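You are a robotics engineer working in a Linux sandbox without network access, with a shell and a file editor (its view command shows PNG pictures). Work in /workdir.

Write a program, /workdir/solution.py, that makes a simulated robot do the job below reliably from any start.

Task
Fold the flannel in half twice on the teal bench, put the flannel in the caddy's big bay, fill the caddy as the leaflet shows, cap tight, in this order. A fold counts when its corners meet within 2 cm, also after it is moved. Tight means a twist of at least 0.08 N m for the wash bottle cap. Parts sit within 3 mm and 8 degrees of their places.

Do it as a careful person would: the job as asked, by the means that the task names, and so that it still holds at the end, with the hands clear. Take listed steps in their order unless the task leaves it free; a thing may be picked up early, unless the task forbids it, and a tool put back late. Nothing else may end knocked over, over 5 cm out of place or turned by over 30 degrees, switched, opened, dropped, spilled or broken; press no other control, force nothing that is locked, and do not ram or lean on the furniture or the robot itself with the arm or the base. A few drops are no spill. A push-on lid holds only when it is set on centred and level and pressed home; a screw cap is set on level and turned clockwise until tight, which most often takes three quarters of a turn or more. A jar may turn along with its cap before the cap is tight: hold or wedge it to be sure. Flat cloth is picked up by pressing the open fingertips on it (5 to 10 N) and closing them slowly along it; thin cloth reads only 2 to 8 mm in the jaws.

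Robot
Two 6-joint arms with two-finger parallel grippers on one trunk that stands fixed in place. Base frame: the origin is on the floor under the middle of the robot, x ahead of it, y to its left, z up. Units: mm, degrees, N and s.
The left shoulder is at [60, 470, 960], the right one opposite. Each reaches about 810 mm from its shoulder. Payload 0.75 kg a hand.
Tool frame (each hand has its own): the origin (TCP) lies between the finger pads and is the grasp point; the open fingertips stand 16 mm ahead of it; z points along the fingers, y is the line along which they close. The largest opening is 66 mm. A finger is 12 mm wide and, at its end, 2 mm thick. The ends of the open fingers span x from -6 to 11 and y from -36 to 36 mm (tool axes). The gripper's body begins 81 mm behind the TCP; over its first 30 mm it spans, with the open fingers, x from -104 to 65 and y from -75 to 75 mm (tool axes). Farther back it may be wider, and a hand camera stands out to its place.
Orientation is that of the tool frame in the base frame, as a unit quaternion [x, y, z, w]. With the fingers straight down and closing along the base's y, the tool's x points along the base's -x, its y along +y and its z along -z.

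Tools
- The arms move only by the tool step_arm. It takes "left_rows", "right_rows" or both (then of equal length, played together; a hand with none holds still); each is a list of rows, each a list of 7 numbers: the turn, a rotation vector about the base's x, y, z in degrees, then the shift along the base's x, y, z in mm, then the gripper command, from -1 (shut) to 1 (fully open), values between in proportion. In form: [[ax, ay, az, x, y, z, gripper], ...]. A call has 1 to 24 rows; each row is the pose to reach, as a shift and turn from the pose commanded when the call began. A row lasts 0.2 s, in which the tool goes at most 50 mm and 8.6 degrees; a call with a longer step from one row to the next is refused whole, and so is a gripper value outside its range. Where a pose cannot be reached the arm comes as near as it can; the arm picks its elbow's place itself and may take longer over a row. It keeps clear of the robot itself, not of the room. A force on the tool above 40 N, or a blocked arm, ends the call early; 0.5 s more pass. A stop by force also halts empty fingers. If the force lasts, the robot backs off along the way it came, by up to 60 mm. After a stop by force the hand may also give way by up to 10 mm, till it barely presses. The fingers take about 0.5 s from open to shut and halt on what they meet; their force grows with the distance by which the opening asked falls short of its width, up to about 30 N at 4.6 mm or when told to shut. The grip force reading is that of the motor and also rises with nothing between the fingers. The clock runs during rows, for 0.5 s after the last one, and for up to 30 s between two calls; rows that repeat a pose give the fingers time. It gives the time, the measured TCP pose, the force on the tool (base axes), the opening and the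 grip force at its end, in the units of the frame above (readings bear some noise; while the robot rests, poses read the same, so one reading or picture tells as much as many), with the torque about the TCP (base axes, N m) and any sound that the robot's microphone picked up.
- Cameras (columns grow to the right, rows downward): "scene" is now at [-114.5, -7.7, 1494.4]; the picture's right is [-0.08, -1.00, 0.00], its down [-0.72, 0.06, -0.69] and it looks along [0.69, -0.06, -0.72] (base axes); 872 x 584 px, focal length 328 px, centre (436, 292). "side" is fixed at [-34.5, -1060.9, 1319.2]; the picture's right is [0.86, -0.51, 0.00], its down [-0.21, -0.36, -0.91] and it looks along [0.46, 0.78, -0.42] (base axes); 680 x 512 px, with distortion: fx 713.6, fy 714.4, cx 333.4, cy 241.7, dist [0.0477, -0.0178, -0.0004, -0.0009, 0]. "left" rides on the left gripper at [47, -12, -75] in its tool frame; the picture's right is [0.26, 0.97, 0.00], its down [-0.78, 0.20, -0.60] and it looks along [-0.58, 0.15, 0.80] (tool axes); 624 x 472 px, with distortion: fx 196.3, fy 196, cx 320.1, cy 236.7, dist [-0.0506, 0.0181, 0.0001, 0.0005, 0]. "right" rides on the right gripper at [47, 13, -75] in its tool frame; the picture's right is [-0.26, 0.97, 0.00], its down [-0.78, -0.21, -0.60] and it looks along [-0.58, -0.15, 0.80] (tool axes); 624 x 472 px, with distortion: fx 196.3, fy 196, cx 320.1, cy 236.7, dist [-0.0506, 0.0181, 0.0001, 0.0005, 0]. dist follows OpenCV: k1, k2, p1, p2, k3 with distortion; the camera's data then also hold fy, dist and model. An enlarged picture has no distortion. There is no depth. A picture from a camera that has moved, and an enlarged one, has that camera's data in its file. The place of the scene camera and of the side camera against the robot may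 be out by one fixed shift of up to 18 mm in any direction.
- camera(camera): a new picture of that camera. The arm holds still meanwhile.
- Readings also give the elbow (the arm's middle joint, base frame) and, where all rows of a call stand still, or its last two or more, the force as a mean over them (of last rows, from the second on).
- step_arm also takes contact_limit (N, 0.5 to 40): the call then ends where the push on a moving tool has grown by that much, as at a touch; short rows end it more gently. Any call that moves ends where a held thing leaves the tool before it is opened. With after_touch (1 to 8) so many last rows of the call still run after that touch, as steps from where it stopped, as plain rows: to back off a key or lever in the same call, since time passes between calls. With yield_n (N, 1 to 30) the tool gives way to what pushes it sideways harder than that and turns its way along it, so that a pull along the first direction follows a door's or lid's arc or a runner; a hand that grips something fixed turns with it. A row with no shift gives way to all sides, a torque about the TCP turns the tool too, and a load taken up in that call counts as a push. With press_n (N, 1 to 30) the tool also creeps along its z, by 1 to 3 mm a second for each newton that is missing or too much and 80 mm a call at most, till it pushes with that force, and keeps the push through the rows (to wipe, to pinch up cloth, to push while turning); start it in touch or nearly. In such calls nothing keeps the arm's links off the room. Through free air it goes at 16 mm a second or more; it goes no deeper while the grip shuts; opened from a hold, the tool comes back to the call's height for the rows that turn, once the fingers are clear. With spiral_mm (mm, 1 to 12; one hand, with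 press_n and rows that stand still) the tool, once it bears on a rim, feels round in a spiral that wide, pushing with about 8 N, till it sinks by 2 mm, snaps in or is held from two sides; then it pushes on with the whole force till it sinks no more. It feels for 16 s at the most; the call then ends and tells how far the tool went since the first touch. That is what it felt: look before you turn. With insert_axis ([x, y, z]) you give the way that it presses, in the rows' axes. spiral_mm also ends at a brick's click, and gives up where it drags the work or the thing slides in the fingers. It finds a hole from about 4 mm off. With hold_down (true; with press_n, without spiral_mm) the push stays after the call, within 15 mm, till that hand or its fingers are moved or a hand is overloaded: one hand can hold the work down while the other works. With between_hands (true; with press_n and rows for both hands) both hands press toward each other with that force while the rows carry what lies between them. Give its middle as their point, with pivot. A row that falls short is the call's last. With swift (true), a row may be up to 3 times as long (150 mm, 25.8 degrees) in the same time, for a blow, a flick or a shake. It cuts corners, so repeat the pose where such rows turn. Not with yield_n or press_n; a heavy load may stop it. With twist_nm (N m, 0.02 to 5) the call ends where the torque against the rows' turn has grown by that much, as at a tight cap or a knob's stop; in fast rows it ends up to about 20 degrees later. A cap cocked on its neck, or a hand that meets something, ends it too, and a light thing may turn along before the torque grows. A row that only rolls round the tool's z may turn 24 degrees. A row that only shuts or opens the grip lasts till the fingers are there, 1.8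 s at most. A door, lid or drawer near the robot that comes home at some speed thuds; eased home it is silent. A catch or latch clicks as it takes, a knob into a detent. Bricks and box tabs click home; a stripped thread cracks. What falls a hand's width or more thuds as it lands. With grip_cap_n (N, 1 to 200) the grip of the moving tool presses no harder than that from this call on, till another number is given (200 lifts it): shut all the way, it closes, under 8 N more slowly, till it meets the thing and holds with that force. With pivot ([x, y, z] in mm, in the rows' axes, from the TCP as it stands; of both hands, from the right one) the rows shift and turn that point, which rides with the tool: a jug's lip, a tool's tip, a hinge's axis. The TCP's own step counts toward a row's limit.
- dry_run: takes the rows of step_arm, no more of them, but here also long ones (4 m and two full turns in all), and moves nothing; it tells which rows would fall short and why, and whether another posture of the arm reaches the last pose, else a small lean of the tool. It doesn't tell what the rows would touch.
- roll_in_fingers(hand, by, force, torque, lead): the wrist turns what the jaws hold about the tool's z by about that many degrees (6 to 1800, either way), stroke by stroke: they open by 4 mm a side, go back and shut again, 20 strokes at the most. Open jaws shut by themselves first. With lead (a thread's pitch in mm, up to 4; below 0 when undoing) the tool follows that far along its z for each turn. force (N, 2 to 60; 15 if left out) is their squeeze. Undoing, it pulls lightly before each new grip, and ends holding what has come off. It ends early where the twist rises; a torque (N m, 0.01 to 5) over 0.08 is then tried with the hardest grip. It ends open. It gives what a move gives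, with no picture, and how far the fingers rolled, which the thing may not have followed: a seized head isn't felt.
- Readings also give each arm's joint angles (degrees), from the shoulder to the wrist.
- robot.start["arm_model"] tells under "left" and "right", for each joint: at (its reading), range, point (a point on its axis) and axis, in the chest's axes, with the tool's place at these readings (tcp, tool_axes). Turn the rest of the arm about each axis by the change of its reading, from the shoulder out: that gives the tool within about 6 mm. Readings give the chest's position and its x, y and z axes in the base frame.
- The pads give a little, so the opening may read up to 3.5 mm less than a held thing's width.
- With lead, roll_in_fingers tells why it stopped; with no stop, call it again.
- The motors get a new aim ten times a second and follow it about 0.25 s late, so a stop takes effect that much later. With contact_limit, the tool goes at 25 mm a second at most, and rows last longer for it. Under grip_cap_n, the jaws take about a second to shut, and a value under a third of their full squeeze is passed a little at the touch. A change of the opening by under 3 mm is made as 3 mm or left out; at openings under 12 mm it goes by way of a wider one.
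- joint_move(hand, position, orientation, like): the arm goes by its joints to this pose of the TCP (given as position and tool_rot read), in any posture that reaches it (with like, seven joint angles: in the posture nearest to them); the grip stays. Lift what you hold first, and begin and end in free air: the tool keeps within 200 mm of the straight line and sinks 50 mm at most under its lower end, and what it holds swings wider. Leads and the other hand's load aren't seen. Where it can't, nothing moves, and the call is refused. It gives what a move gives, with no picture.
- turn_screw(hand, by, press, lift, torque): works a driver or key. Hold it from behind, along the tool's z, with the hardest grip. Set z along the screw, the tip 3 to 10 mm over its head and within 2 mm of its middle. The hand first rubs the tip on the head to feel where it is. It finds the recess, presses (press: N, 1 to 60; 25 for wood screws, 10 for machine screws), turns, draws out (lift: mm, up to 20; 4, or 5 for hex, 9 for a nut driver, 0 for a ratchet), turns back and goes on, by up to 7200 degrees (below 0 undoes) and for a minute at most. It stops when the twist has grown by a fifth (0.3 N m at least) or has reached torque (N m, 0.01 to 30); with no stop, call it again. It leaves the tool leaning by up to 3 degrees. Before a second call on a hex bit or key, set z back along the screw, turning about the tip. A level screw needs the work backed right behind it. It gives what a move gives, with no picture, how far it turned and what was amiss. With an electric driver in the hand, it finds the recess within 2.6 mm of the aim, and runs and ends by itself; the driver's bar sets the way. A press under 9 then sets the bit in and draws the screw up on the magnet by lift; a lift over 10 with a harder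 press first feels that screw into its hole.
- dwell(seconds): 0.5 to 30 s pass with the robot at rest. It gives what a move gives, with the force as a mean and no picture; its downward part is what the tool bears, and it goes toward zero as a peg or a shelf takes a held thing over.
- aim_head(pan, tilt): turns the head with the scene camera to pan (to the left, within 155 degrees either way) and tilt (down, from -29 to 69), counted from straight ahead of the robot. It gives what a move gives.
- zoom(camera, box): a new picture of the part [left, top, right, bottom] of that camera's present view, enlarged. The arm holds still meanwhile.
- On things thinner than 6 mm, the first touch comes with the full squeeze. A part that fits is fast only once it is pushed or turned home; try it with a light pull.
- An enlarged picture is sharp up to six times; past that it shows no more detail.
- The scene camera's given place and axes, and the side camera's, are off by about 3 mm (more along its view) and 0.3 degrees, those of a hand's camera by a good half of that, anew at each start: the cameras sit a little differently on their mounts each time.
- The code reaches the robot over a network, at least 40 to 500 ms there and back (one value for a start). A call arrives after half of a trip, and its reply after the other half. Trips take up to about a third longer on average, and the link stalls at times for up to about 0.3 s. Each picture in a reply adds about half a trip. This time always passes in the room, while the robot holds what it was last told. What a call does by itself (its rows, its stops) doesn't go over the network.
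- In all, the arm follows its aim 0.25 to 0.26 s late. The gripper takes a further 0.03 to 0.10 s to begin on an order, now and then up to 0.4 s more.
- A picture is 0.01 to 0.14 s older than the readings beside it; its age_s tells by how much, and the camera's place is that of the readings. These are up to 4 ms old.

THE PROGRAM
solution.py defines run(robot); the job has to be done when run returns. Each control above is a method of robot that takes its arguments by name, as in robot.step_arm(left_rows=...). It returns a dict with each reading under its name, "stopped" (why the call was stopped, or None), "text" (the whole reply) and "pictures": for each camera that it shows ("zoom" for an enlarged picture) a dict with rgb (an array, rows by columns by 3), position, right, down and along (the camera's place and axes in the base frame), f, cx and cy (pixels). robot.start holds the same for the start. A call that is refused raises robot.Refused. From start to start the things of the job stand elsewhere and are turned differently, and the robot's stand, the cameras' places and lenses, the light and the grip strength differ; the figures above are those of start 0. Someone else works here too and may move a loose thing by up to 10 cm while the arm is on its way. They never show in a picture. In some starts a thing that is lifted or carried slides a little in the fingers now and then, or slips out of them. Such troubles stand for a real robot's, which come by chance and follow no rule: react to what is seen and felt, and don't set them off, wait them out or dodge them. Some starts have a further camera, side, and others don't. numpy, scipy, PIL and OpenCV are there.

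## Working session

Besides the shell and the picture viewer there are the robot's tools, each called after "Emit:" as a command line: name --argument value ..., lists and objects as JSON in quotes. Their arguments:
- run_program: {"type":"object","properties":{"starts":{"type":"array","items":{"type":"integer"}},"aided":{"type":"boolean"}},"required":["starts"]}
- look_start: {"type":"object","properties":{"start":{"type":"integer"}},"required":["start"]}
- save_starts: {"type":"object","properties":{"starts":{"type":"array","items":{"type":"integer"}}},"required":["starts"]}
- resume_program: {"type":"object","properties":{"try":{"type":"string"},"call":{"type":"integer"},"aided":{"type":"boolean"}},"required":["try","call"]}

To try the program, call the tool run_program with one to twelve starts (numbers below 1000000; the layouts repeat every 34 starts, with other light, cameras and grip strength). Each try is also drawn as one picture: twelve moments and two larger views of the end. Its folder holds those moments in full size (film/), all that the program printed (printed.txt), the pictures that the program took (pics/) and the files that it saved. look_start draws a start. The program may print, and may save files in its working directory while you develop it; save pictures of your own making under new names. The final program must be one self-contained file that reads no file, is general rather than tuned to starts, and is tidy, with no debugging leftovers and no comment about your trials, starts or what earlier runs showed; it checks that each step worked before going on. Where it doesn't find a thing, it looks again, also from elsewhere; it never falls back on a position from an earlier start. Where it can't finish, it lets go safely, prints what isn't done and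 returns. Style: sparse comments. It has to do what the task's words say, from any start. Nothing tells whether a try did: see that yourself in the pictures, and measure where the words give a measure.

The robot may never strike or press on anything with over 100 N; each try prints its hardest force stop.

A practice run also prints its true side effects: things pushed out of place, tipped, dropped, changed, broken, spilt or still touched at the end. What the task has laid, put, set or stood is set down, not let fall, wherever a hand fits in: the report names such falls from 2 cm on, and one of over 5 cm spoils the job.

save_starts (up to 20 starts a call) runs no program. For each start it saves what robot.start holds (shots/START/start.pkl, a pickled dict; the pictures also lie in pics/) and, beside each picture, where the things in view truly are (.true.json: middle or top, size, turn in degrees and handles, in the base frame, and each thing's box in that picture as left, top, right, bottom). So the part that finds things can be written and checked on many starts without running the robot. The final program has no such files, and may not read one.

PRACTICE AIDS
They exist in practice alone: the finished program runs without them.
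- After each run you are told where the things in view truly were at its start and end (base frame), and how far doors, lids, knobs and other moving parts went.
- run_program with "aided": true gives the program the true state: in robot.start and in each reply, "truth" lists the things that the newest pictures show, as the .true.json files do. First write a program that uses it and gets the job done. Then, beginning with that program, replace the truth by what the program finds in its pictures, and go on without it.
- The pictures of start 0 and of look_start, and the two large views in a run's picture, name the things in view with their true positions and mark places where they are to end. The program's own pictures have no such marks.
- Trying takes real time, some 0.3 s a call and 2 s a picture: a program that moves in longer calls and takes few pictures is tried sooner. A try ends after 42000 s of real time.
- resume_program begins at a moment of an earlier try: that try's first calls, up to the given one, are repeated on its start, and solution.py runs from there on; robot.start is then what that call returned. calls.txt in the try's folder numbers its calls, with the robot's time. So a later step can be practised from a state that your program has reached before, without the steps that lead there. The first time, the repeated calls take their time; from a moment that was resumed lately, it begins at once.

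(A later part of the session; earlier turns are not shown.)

View /workdir/tmp/a.png

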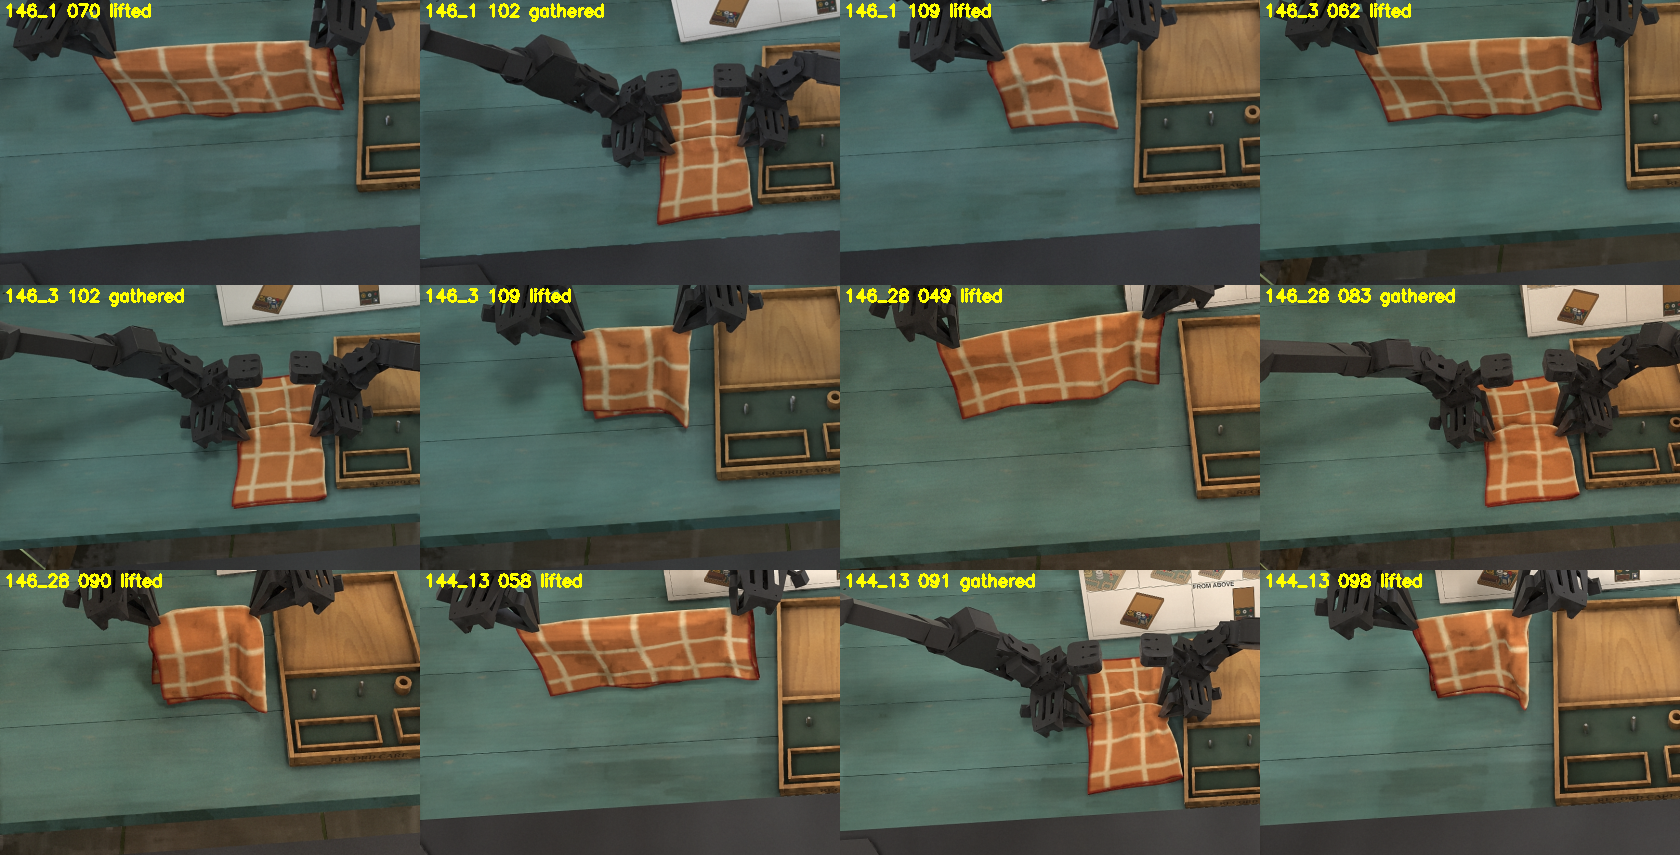

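```bash
cd /workdir; ls; ls src; wc -l src/*; cat src/q_fold.py
```

```text
build.py
dev
exp
mont.py
pics
runs
shots
show.py
solution.py
src
start0
tmp
tools_m.py
a_geom.py
b_arm.py
c_fit.py
d_shapes.py
e_room.py
f_flannel.py
m_bench.py
p_parts.py
q_fold.py
y_job.py
z_main.py
   242 src/a_geom.py
   330 src/b_arm.py
   224 src/c_fit.py
   196 src/d_shapes.py
    82 src/e_room.py
    67 src/f_flannel.py
   111 src/m_bench.py
   426 src/p_parts.py
   406 src/q_fold.py
    31 src/y_job.py
     3 src/z_main.py
  2118 total
# ---------------------------------------------------------------- folding

# For so many layers: the jaws' opening when they are set on the cloth, their push, and down to what opening they push.
PINCHES = {1: (38, 6, 0), 2: (50, 18, 21)}
SQUARED = 132  # from the second crease to a wall, when the ends of all layers stand against it


def tip_pose(arm, p, yaw=0.0, width=0.0, lean=10.0, dip=0.0):
    """The hand turned to the other one, jaws along yaw, its nearer fingertip at p (z from the bench).
    It leans further, and then tips forward, as far as its reach demands."""
    side = np.sign(arm.shoulder[1])
    for total in np.arange(lean, 85):
        over = min(total, max(lean, 35))
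        R = rot(np.cross(toward(yaw), UP) * (dip + total - over) * DEG) @ hand_pose(p, yaw - 90 * side, over)[:3, :3]
        T = pose(p + UP * (BENCH + 6 * np.sin(over * DEG)), R) @ pose((-4, side * width / 2, -TIP))
        if arm.stretch(T) < -8:
            break
    return T


def level_pose(arm, p, facing, lean=0.0):
    """The middle between the fingertips at p (z from the bench), leaning toward facing, and more if the reach demands."""
    for lean in np.arange(lean, 60, 0.5):
        T = hand_pose(p + UP * (BENCH + 6 * np.sin(lean * DEG)), facing, lean) @ pose((-4, 0, -TIP))
        if arm.stretch(T) < -10:
            break
    return T


def above(p, height):
    return np.asarray(p) * (1, 1, 0) + height * UP


def extent(outline, wall):
    """For a packet with its loose ends toward a wall, in that wall's frame: x of its open and of its folded side,
    and y of its ends and of its second crease, on the open side."""
    x, y, _ = apply(inv(wall), outline.points).T
    row = x[np.abs(y - y.mean() - 35) < 10]
    column = y[np.abs(x - row.min() - 30) < 10]
    return row.min(), row.max(), column.min(), column.max()


class Folding(Parts):
    """Folds the flannel with both hands beside the caddy, and brings it into the bay."""

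    def flannel(self):
        """With the hands out of the way: the outline of the flannel on the bench."""
        self.park_both()
        low, high = self.caddy[:3, 3] + vec(-240, 60, 0), self.caddy[:3, 3] + vec(260, 700, 0)
        view = self.scene(box_corners(low, high))
        view.hide(apply(self.caddy, box_corners((-165, -103, 0), (165, 103, RIM))), 2)
        view.hide(apply(self.leaflet, PAGE * (1, 1, 0.94) + 18 * UP), 0)
        points = flannel_points(view, low, high, 2)
        if len(points) < 8000:
            raise Trouble("the flannel was not found")
        outline = Outline(points if len(points) > 70000 else flannel_points(view, low, high, 5))
        note('outline', outline.corners[:, :2].round().tolist(), 2 * outline.half[:2], outline.yaw); cloth_note(self, view, 'flannel', seen=outline.corners)  #dev
        return outline

    # Hands on the cloth

    def poses(self, points, yaw=0.0, share=38.0, **shape):
        """Poses for the hands at these points. Close together they lean apart, the right one by share at least."""
        poses = {arm: tip_pose(arm, p, yaw, **shape) for arm, p in points.items()}
        if len(points) == 2 and norm(points[self.left] - points[self.right]) < 200:
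            poses[self.right] = tip_pose(self.right, points[self.right], yaw, lean=share, **shape)
            lean = np.degrees(np.arcsin(poses[self.right][:3, 2] @ toward(yaw + 90)))
            poses[self.left] = tip_pose(self.left, points[self.left], yaw, lean=max(64 - lean, 20), **shape)
        return poses

    def move(self, stops, speed, yaw=0.0, trim=False, arms=None, **shape):
        poses = [self.poses(points, yaw, **shape) for points in stops]
        go({arm: [P[arm] for P in poses] for arm in arms or stops[0]}, speed=speed, width=shape.get("width"), trim=trim)

    def hover(self, points, yaw=0.0, **shape):
        for arm, T in self.poses(points, yaw, **shape).items():
            self.travel(T, arm=arm, width=shape.get("width", 0))

    def press(self, arms, drop, force, tries=5):
        """Lowers the hands by drop and presses down with about this force, until they are raised again."""
        free = {arm: np.clip(arm.value("wrist_force")[2], 1.5, 6) for arm in arms}
        more = dict.fromkeys(arms, force)
        for lower in [drop] + [0] * (tries - 1):
            for arm in more:
                arm.push += more[arm]
            if lower:
                go({arm: [shifted(arm.aim, -UP * lower)] for arm in more}, speed=30)
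            else:
                play({arm: ([arm.holding(arm.goal)], arm.grip) for arm in more})
            short = {arm: force + free[arm] - arm.value("wrist_force")[2] for arm in more}
            note('  press', [(a.side, '%.1f push %.1f f %.1f' % (tip_height(a), a.push, force - short[a]), a.value('wrist_force')[:2]) for a in more])  #dev
            more = {arm: max(min(short[arm], force), (580 / norm((arm.aim[:3, 3] - arm.shoulder)[:2])) ** 2)
                    for arm in more if short[arm] > force / 5}
            if not more:
                break

    def tow(self, arm, spot, shift):
        """Pulls the flannel along by a spot near its leading edge, under the shut fingertips."""
        T = hand_pose(above(spot, BENCH + 2), heading(shift), 20) @ pose((-4, 0, -TIP))
        self.travel(shifted(T, 40 * UP), arm=arm, width=0)
        arm.go(shifted(T, 10 * UP), speed=80)
        self.press([arm], 10, 8)
        arm.go(shifted(arm.aim, shift), speed=40)
        note('  towed', shift, arm.value('wrist_force'), tip_height(arm))  #dev
        arm.go(shifted(arm.aim, 50 * UP), speed=80)

    def slide(self, outline, end, spots):
        """Drags the flannel to this pose under the shut fingertips, set on these spots of it, without swinging it out."""
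        def least(T):
            return apply(T, SQUARE * outline.half).min(0) * vec(1, 1, 0)

        def at(T, height):
            return {arm: above(apply(T, spot), height) for arm, spot in spots.items()}

        change = gap(end, outline.T)
        bound = np.minimum(least(outline.T), least(end))
        path = [nudged(outline.T, change * s) for s in np.linspace(0, 1, int(norm(change * vec(1, 1, 0, 0, 0, 190)) / 25) + 2)]
        path = [shifted(T, np.maximum(bound - least(T), 0)) for T in path]
        self.hover(at(path[0], 40))
        self.move([at(path[0], 12)], 80)
        self.press(spots, 11, 5)
        self.move([at(T, 1) for T in path[1:]], 70)
        note('  slid', [(a.side, a.value('wrist_force')) for a in spots])  #dev
        self.move([at(path[-1], 50)], 80)

    def gather(self, arms, force, width=0):
        """Shuts the pressing fingers slowly. From this width on they only brush the cloth."""
        for _ in range(4):
            try:
                set_widths(arms, width, int((arms[0].width - width) / 8) + 1)
                break
            except Stopped:
                if max(arm.width for arm in arms) < width + 5:
                    break
                for arm in arms:
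                    arm.grip = arm.grip_for(arm.width)
                self.press(arms, 0, force)
        if width:
            cloth_note(self, self.scene(widened(self.left.aim[None, :3, 3], 160)), 'gathered')  #dev
            for arm in arms:
                arm.push = 0.0
            go({arm: [shifted(arm.T, 3 * UP)] for arm in arms}, speed=30)
            note('  raised', [round(tip_height(a), 1) for a in arms], [round(a.value('wrist_force')[2]) for a in arms])  #dev
        for _ in range(2):
            with suppress(Stopped):
                return set_widths(arms, 0, int(arms[0].width / 8) + 1)

    # The folds

    def pinch_middle(self, outline, layers):
        """Pinches up a ridge across the flannel's middle, with all its layers. Returns the two points that are held,
        or None if the flannel is no longer where the outline has it."""
        yaw, ahead, missing = outline.yaw, toward(outline.yaw), self.hands
        local = apply(inv(outline.T), outline.points)
        across = local[np.abs(local[:, 0]) < 22, 1]
        width, force, ridge = PINCHES[layers]
        spots = [(0, y, 1.5 * layers) for y in (across.max() - 26, across.min() + 28 / layers)]
        points = dict(zip(self.hands, apply(outline.T, spots)))

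        def at(height):
            return {arm: above(p - ahead * width / 2, height) for arm, p in points.items()}

        def holds(arm):
            view = arm.look(widened(points[arm][None], 60))
            lines = [line_near(view, points[arm] + way * 42 * ahead, ahead, 12) for way in (-1, 1)]
            keep_view(view, what='ridge', seen=[p for p in lines if p is not None]); note('  ridge', arm.side, arm.width, [p if p is None else round(float((p - points[arm]) @ ahead), 1) for p in lines])  #dev
            return 1.1 < arm.width < 12

        self.hover(at(35), yaw, width=width)
        for attempt in range(4):
            self.move([at(20)], 50, yaw, True, missing, width=width)
            for arm in missing:
                view = arm.look(widened(points[arm][None], 40))
                seen = line_near(view, points[arm], ahead, 18)
                note('  line', arm.side, seen if seen is None else (seen - points[arm]) @ ahead); keep_view(view, what='line', seen=seen)  #dev
                if seen is None and not attempt:
                    return None
                points[arm] = points[arm] if seen is None else seen
            self.move([at(10)], 40, yaw, True, missing, width=width)
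            self.press(missing, 9, force + attempt)
            note('  tips', [(a.side, apply(a.T, (4, 0, TIP)) - points[a]) for a in missing])  #dev
            self.gather(missing, force, ridge)
            cloth_note(self, self.scene(widened(outline.corners, 40)), 'pinched')  #dev
            missing = [arm for arm in missing if not holds(arm)]
            if not missing:
                return points
            set_widths(missing, width, 2)
        raise Trouble("the flannel could not be pinched up")

    def fold(self, outline, layers):
        """Lifts the flannel by its middle line till both halves hang, and lays it down away from the robot."""
        points = self.pinch_middle(outline, layers)
        if not points:
            return
        apart = norm(points[self.left] - points[self.right])
        x, y = self.place[0], self.place[1] + 32
        x = min(x + 80, self.right.shoulder[0] + np.sqrt(700 ** 2 - (y - self.right.shoulder[1]) ** 2))

        def at(back, height):
            return {self.left: vec(x - back, y + apart, height), self.right: vec(x - back, y, height)}

        self.move([{arm: above(p, height) for arm, p in points.items()} for height in (60, 160)], 80, outline.yaw)
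        cloth_note(self, self.scene(widened(outline.corners, 40)), 'lifted')  #dev
        self.move([at(168, 155)], 80)
        checkpoint(self, 'hung%d' % layers)  #dev
        self.move([at(153, 138), at(103, 108), at(55, 64), at(14, 18), at(0, 3 + 3 * layers)], 80)
        set_widths(self.hands, 28, 2)
        self.move([at(-6, 35), at(0, 70)], 60, width=28)
        checkpoint(self, 'fold%d' % layers)  #dev

    @property
    def place(self):
        """Where the middle of the flannel's right edge is to lie for a fold: beside the caddy, as near as the bench allows."""
        return vec(max(self.caddy[0, 3] - 55, 380), self.caddy[1, 3] + 125, 0)

    def right_reach(self, p):
        return norm((p - self.right.shoulder)[:2])

    def next_move(self, outline, layers):
        """Folds the flannel if it lies right for that, or else draws it there. Halved, it has to lie lengthwise."""
        half, crosswise = HALF / layers, layers > 1 and outline.half[0] < outline.half[1]
        end = flat_pose(self.place[0], self.place[1] + half, -92 * crosswise)
        back = np.clip(305 - min(end[0, 3], outline.T[0, 3] + 99 * crosswise), -110, 0)
        spots = [(back, 120, 0), (back, -125, 0)] if layers == 1 else [(115, 20, 0), (back, -10, 0)]
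        spots = dict(zip(self.hands, apply(flat_pose(0, 0, 90 * crosswise, 0), spots)))
        room = outline.corners[1:3, 1].min() - self.place[1] + 5
        pinch = apply(outline.T, (0, -half, 0))
        if self.right_reach(apply(outline.T, spots[self.right])) > 705 and room > 15:
            self.tow(self.left, apply(outline.T, (np.clip(6 * outline.yaw, -50, 90), 22 - outline.half[1], 0)), toward(-90) * room)
        elif crosswise or abs(outline.yaw) > 10 or pinch[0] < 345 or self.right_reach(pinch) > max(self.right_reach(self.place) + 12, 640):
            self.slide(outline, end, spots)
        else:
            checkpoint(self, 'placed%d' % layers)  #dev
            self.fold(outline, layers)

    def fold_twice(self):
        """Looks at the flannel before each move, and goes by the size that it has."""
        for _ in range(14):
            outline = self.flannel()
            try:
                if outline.measures(HALF, HALF, 36):
                    return self.square_up()
                if outline.measures(2 * HALF, 2 * HALF + 8, 30):
                    outline.complete()
                    self.next_move(outline, 1)
                elif outline.measures(HALF, 2 * HALF, 32):
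                    self.next_move(outline, 2)
                else:
                    raise Trouble("the flannel does not lie flat and square")
            except Stopped:
                self.let_be()
        raise Trouble("the flannel could not be folded")

    # The folded packet

    @property
    def bay(self):
        return self.caddy @ pose(above(BAY, 0))

    @property
    def clearing(self):
        """Where the packet lies beside the caddy while it is turned."""
        return vec(max(self.caddy[0, 3] - 60, 400), self.caddy[1, 3] + 203, 0)

    def packet(self):
        """With the hands out of the way: the outline of the folded flannel, in the bay or beside it,
        and by how many quarter turns its loose corners, where the red hems meet, come to lie at the far left."""
        self.park_both()
        low, high = self.bay[:3, 3] + vec(-300, -115, 0), self.bay[:3, 3] + vec(135, 450, 0)
        view = self.scene(box_corners(low, high))
        points = flannel_points(view, low, high, 12, 0.65)
        if len(points) < 8000:
            raise Trouble("the flannel was not found")
        outline, red = Outline(points), view.pick(redness(view), view.project(points + 12 * UP))
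        view.hide(np.r_[points[::40], points[::40] + 30 * UP], 8)
        self.follow_caddy(view)
        hems = outline.reddest_sides(red)
        note('packet', apply(inv(self.bay), outline.corners)[:, :2].round().tolist(), 2 * outline.half[:2], outline.yaw, heading(hems)); cloth_note(self, view, 'packet', seen=outline.corners)  #dev
        return outline, round((45 - heading(hems)) / 90) % 4

    def quarter_turn(self, outline):
        self.slide(outline, flat_pose(*self.clearing[:2], 97), {self.left: vec(58, 38, 0), self.right: vec(-50, -14, 0)})

    def drag(self, arm, way, width=30, lean=0.0):
        """Drags the packet along these points (z from the bench) under the open fingertips."""
        first, *poses = (level_pose(arm, p, -78 * np.sign(arm.shoulder[1]), lean) for p in way)
        self.travel(shifted(first, 50 * UP), arm=arm, width=width)
        arm.go(shifted(first, 17 * UP), speed=80, trim=True)
        self.press([arm], 17, 6)
        arm.go(*poses, speed=40)
        cloth_note(self, self.scene(widened(arm.aim[None, :3, 3], 140)), 'dragged')  #dev
        arm.go(shifted(arm.aim, 50 * UP), speed=60)

    def knock_up(self, outline, wall, arm, aside, lean):
        """Drags the packet by its second crease till the ends of all layers stand against the wall.
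        aside: how far it has gone along the wall when they touch, and at last."""
        side, _, ends, crease = extent(outline, wall)
        shifts = np.array([(0, 0, 0), (aside[0], min(15 - ends, 0), 0), (aside[1], SQUARED - 15 - crease, 0)])
        note('  knock', *extent(outline, wall))  #dev
        self.drag(arm, apply(wall, shifts + (side + 62, crease - 42, 3 - BENCH)), 66, lean)

    def square_up(self):
        """Knocks the packet's corners together on the bench, against the caddy's wall."""
        for _ in range(8):
            outline, quarters = self.packet()
            wall = self.caddy @ pose((0, 103, 0))
            if quarters == 2 and extent(outline, wall)[3] < SQUARED:
                note('squared', extent(outline, wall)[3]); checkpoint(self, 'squared')  #dev
                return
            with suppress(Stopped):
                if quarters != 2:
                    self.quarter_turn(outline)
                elif abs(outline.yaw) > 15 or norm(above(outline.T[:3, 3], 0) - self.clearing) > 60:
                    self.line_up(outline, flat_pose(*self.clearing[:2]))
                else:
                    checkpoint(self, 'turned')  #dev
                    self.knock_up(outline, wall, self.left, (-20, 0), 20)
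            self.let_be()
        raise Trouble("the flannel's corners could not be brought together")

    def line_up(self, outline, end):
        self.slide(outline, end, {self.left: vec(30, 50, 0), self.right: vec(-45, -45, 0)})

    # Into the bay

    def beside_bay(self):
        """Where the packet waits to cross the wall: nearer to the robot if the reach demands it."""
        for x in range(-4, -45, -4):
            if max(norm((apply(self.bay, (x + dx, y, 0)) - arm.shoulder)[:2])
                   for arm, dx, y in ((self.left, 40, 130), (self.right, 0, 155))) < 715:
                break
        return self.bay @ pose((x, 221, 0))

    def cross_wall(self, outline):
        """The left hand presses the corners together and pushes, while the right one lifts the crease over the wall.
        Then the right one strokes back the top layer, which has run ahead, presses on all layers and draws them in."""
        left, right = self.hands
        ahead, inward = toward(outline.yaw), toward(outline.yaw + 90)
        pin, crease = outline.corners[3] - 36 * ahead - 26 * inward, outline.corners[1:3].mean(0) + 12 * inward
        way = self.bay[:3, 1] * (131 - apply(inv(self.bay), pin)[1])
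        pin = pin - ahead * np.clip(1.4 * (norm((pin + way - left.shoulder)[:2]) - 718), 0, 40)
        facings = {left: left.bearing(pin + way) - 10, right: right.bearing(crease) + 10}

        def at(arm, p, height):
            return level_pose(arm, above(p, height), facings[arm], 38 if arm is left else 30)

        self.travel(at(left, pin, 50), arm=left, width=30)
        self.travel(at(right, crease, 50), arm=right, width=42)
        go({left: [at(left, pin, 16)], right: [at(right, crease, 15)]}, speed=60, trim=True)
        self.press(self.hands, 13, 6, 3)
        self.gather([right], 6)
        right.go(at(right, crease + 8 * inward, 30), at(right, crease + 20 * inward, 52), speed=50)
        note('  crease', right.width)  #dev
        if right.width < 1.2:
            return
        go({left: [at(left, pin + way * s, 3) for s in (0.55, 1)],
            right: [at(right, crease + way * s + slack * inward, height) for s, slack, height in ((0.55, 20, 52), (1, 12, 30))]}, speed=50)
        right.set_width(42, 3)
        start = apply(self.bay, (apply(inv(self.bay), crease)[0] + 12, 79, 0))
        landing = [level_pose(right, above(start - back * self.bay[:3, 1], height), 78, 37) for back, height in ((27, 45), (27, 34), (0, 14))]
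        right.go(shifted(right.aim, 22 * UP), speed=60)
        go({left: [at(left, pin + way + 17 * inward, 3)], right: landing[:1]}, speed=50)
        checkpoint(self, 'draped')  #dev
        right.go(landing[1], speed=50, trim=True)
        right.go(landing[2], speed=30)
        self.press([right], 3, 6, 3)
        cloth_note(self, self.scene(widened(outline.corners, 90)), 'pressed')  #dev
        left.go(shifted(left.aim, 50 * UP), speed=60)
        way = apply(self.bay, (12, -50, 0)) - start
        right.go(*(level_pose(right, above(start + way * s, 11), 78, 37 * (1 - s)) for s in np.linspace(0.2, 1, 5)), speed=50)
        right.go(shifted(right.aim, 45 * UP), speed=60)

    def stow(self):
        """Turns the packet's crease toward the caddy, brings the packet over the wall and knocks it up in the bay."""
        for _ in range(14):
            outline, quarters = self.packet()
            beside, wall = self.beside_bay(), self.bay @ flat_pose(92, 97, 180, BAY[2])
            local = apply(inv(self.bay), outline.points)
            middle, inside = local.mean(0), (np.abs(local[:, :2]) < (97, 101)).mean(0).min() > 0.98
            if inside and (quarters or extent(outline, wall)[3] < SQUARED):
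                note('stowed', extent(outline, wall)[3], (np.abs(local[:, :2]) < (97, 101)).mean(0)); checkpoint(self, 'stowed')  #dev
                return
            with suppress(Stopped):
                if inside:
                    checkpoint(self, 'inside')  #dev
                    self.knock_up(outline, wall, self.right, vec(142, 147) - extent(outline, wall)[1], 0)
                elif np.percentile(local[:, 1], 20) < 45:
                    spot = above(np.minimum(middle, (90, 40, 0)), BAY[2] + 3 - BENCH)
                    self.drag(self.right, apply(self.bay, [spot, spot - above(middle, 0)]))
                elif quarters:
                    self.quarter_turn(outline)
                elif np.abs(gap(outline.T, beside) / vec(15, 10, 1, 1, 1, 8 * DEG)).max() > 1:
                    self.line_up(outline, beside)
                else:
                    checkpoint(self, 'beside')  #dev
                    self.cross_wall(outline)
            self.let_be()
        raise Trouble("the flannel could not be brought into the bay")

    def let_be(self):
        """Opens the hands that pinch the flannel, close over it, and raises them."""
        for arm in self.hands:
            if arm.width < 20 and arm.aim[2, 3] < BENCH + 130:
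                arm.go(shifted(arm.aim, UP * min(BENCH + 42 - arm.aim[2, 3], 0)), speed=50)
                arm.set_width(46, 2)
            self.rise(arm, 80)
```

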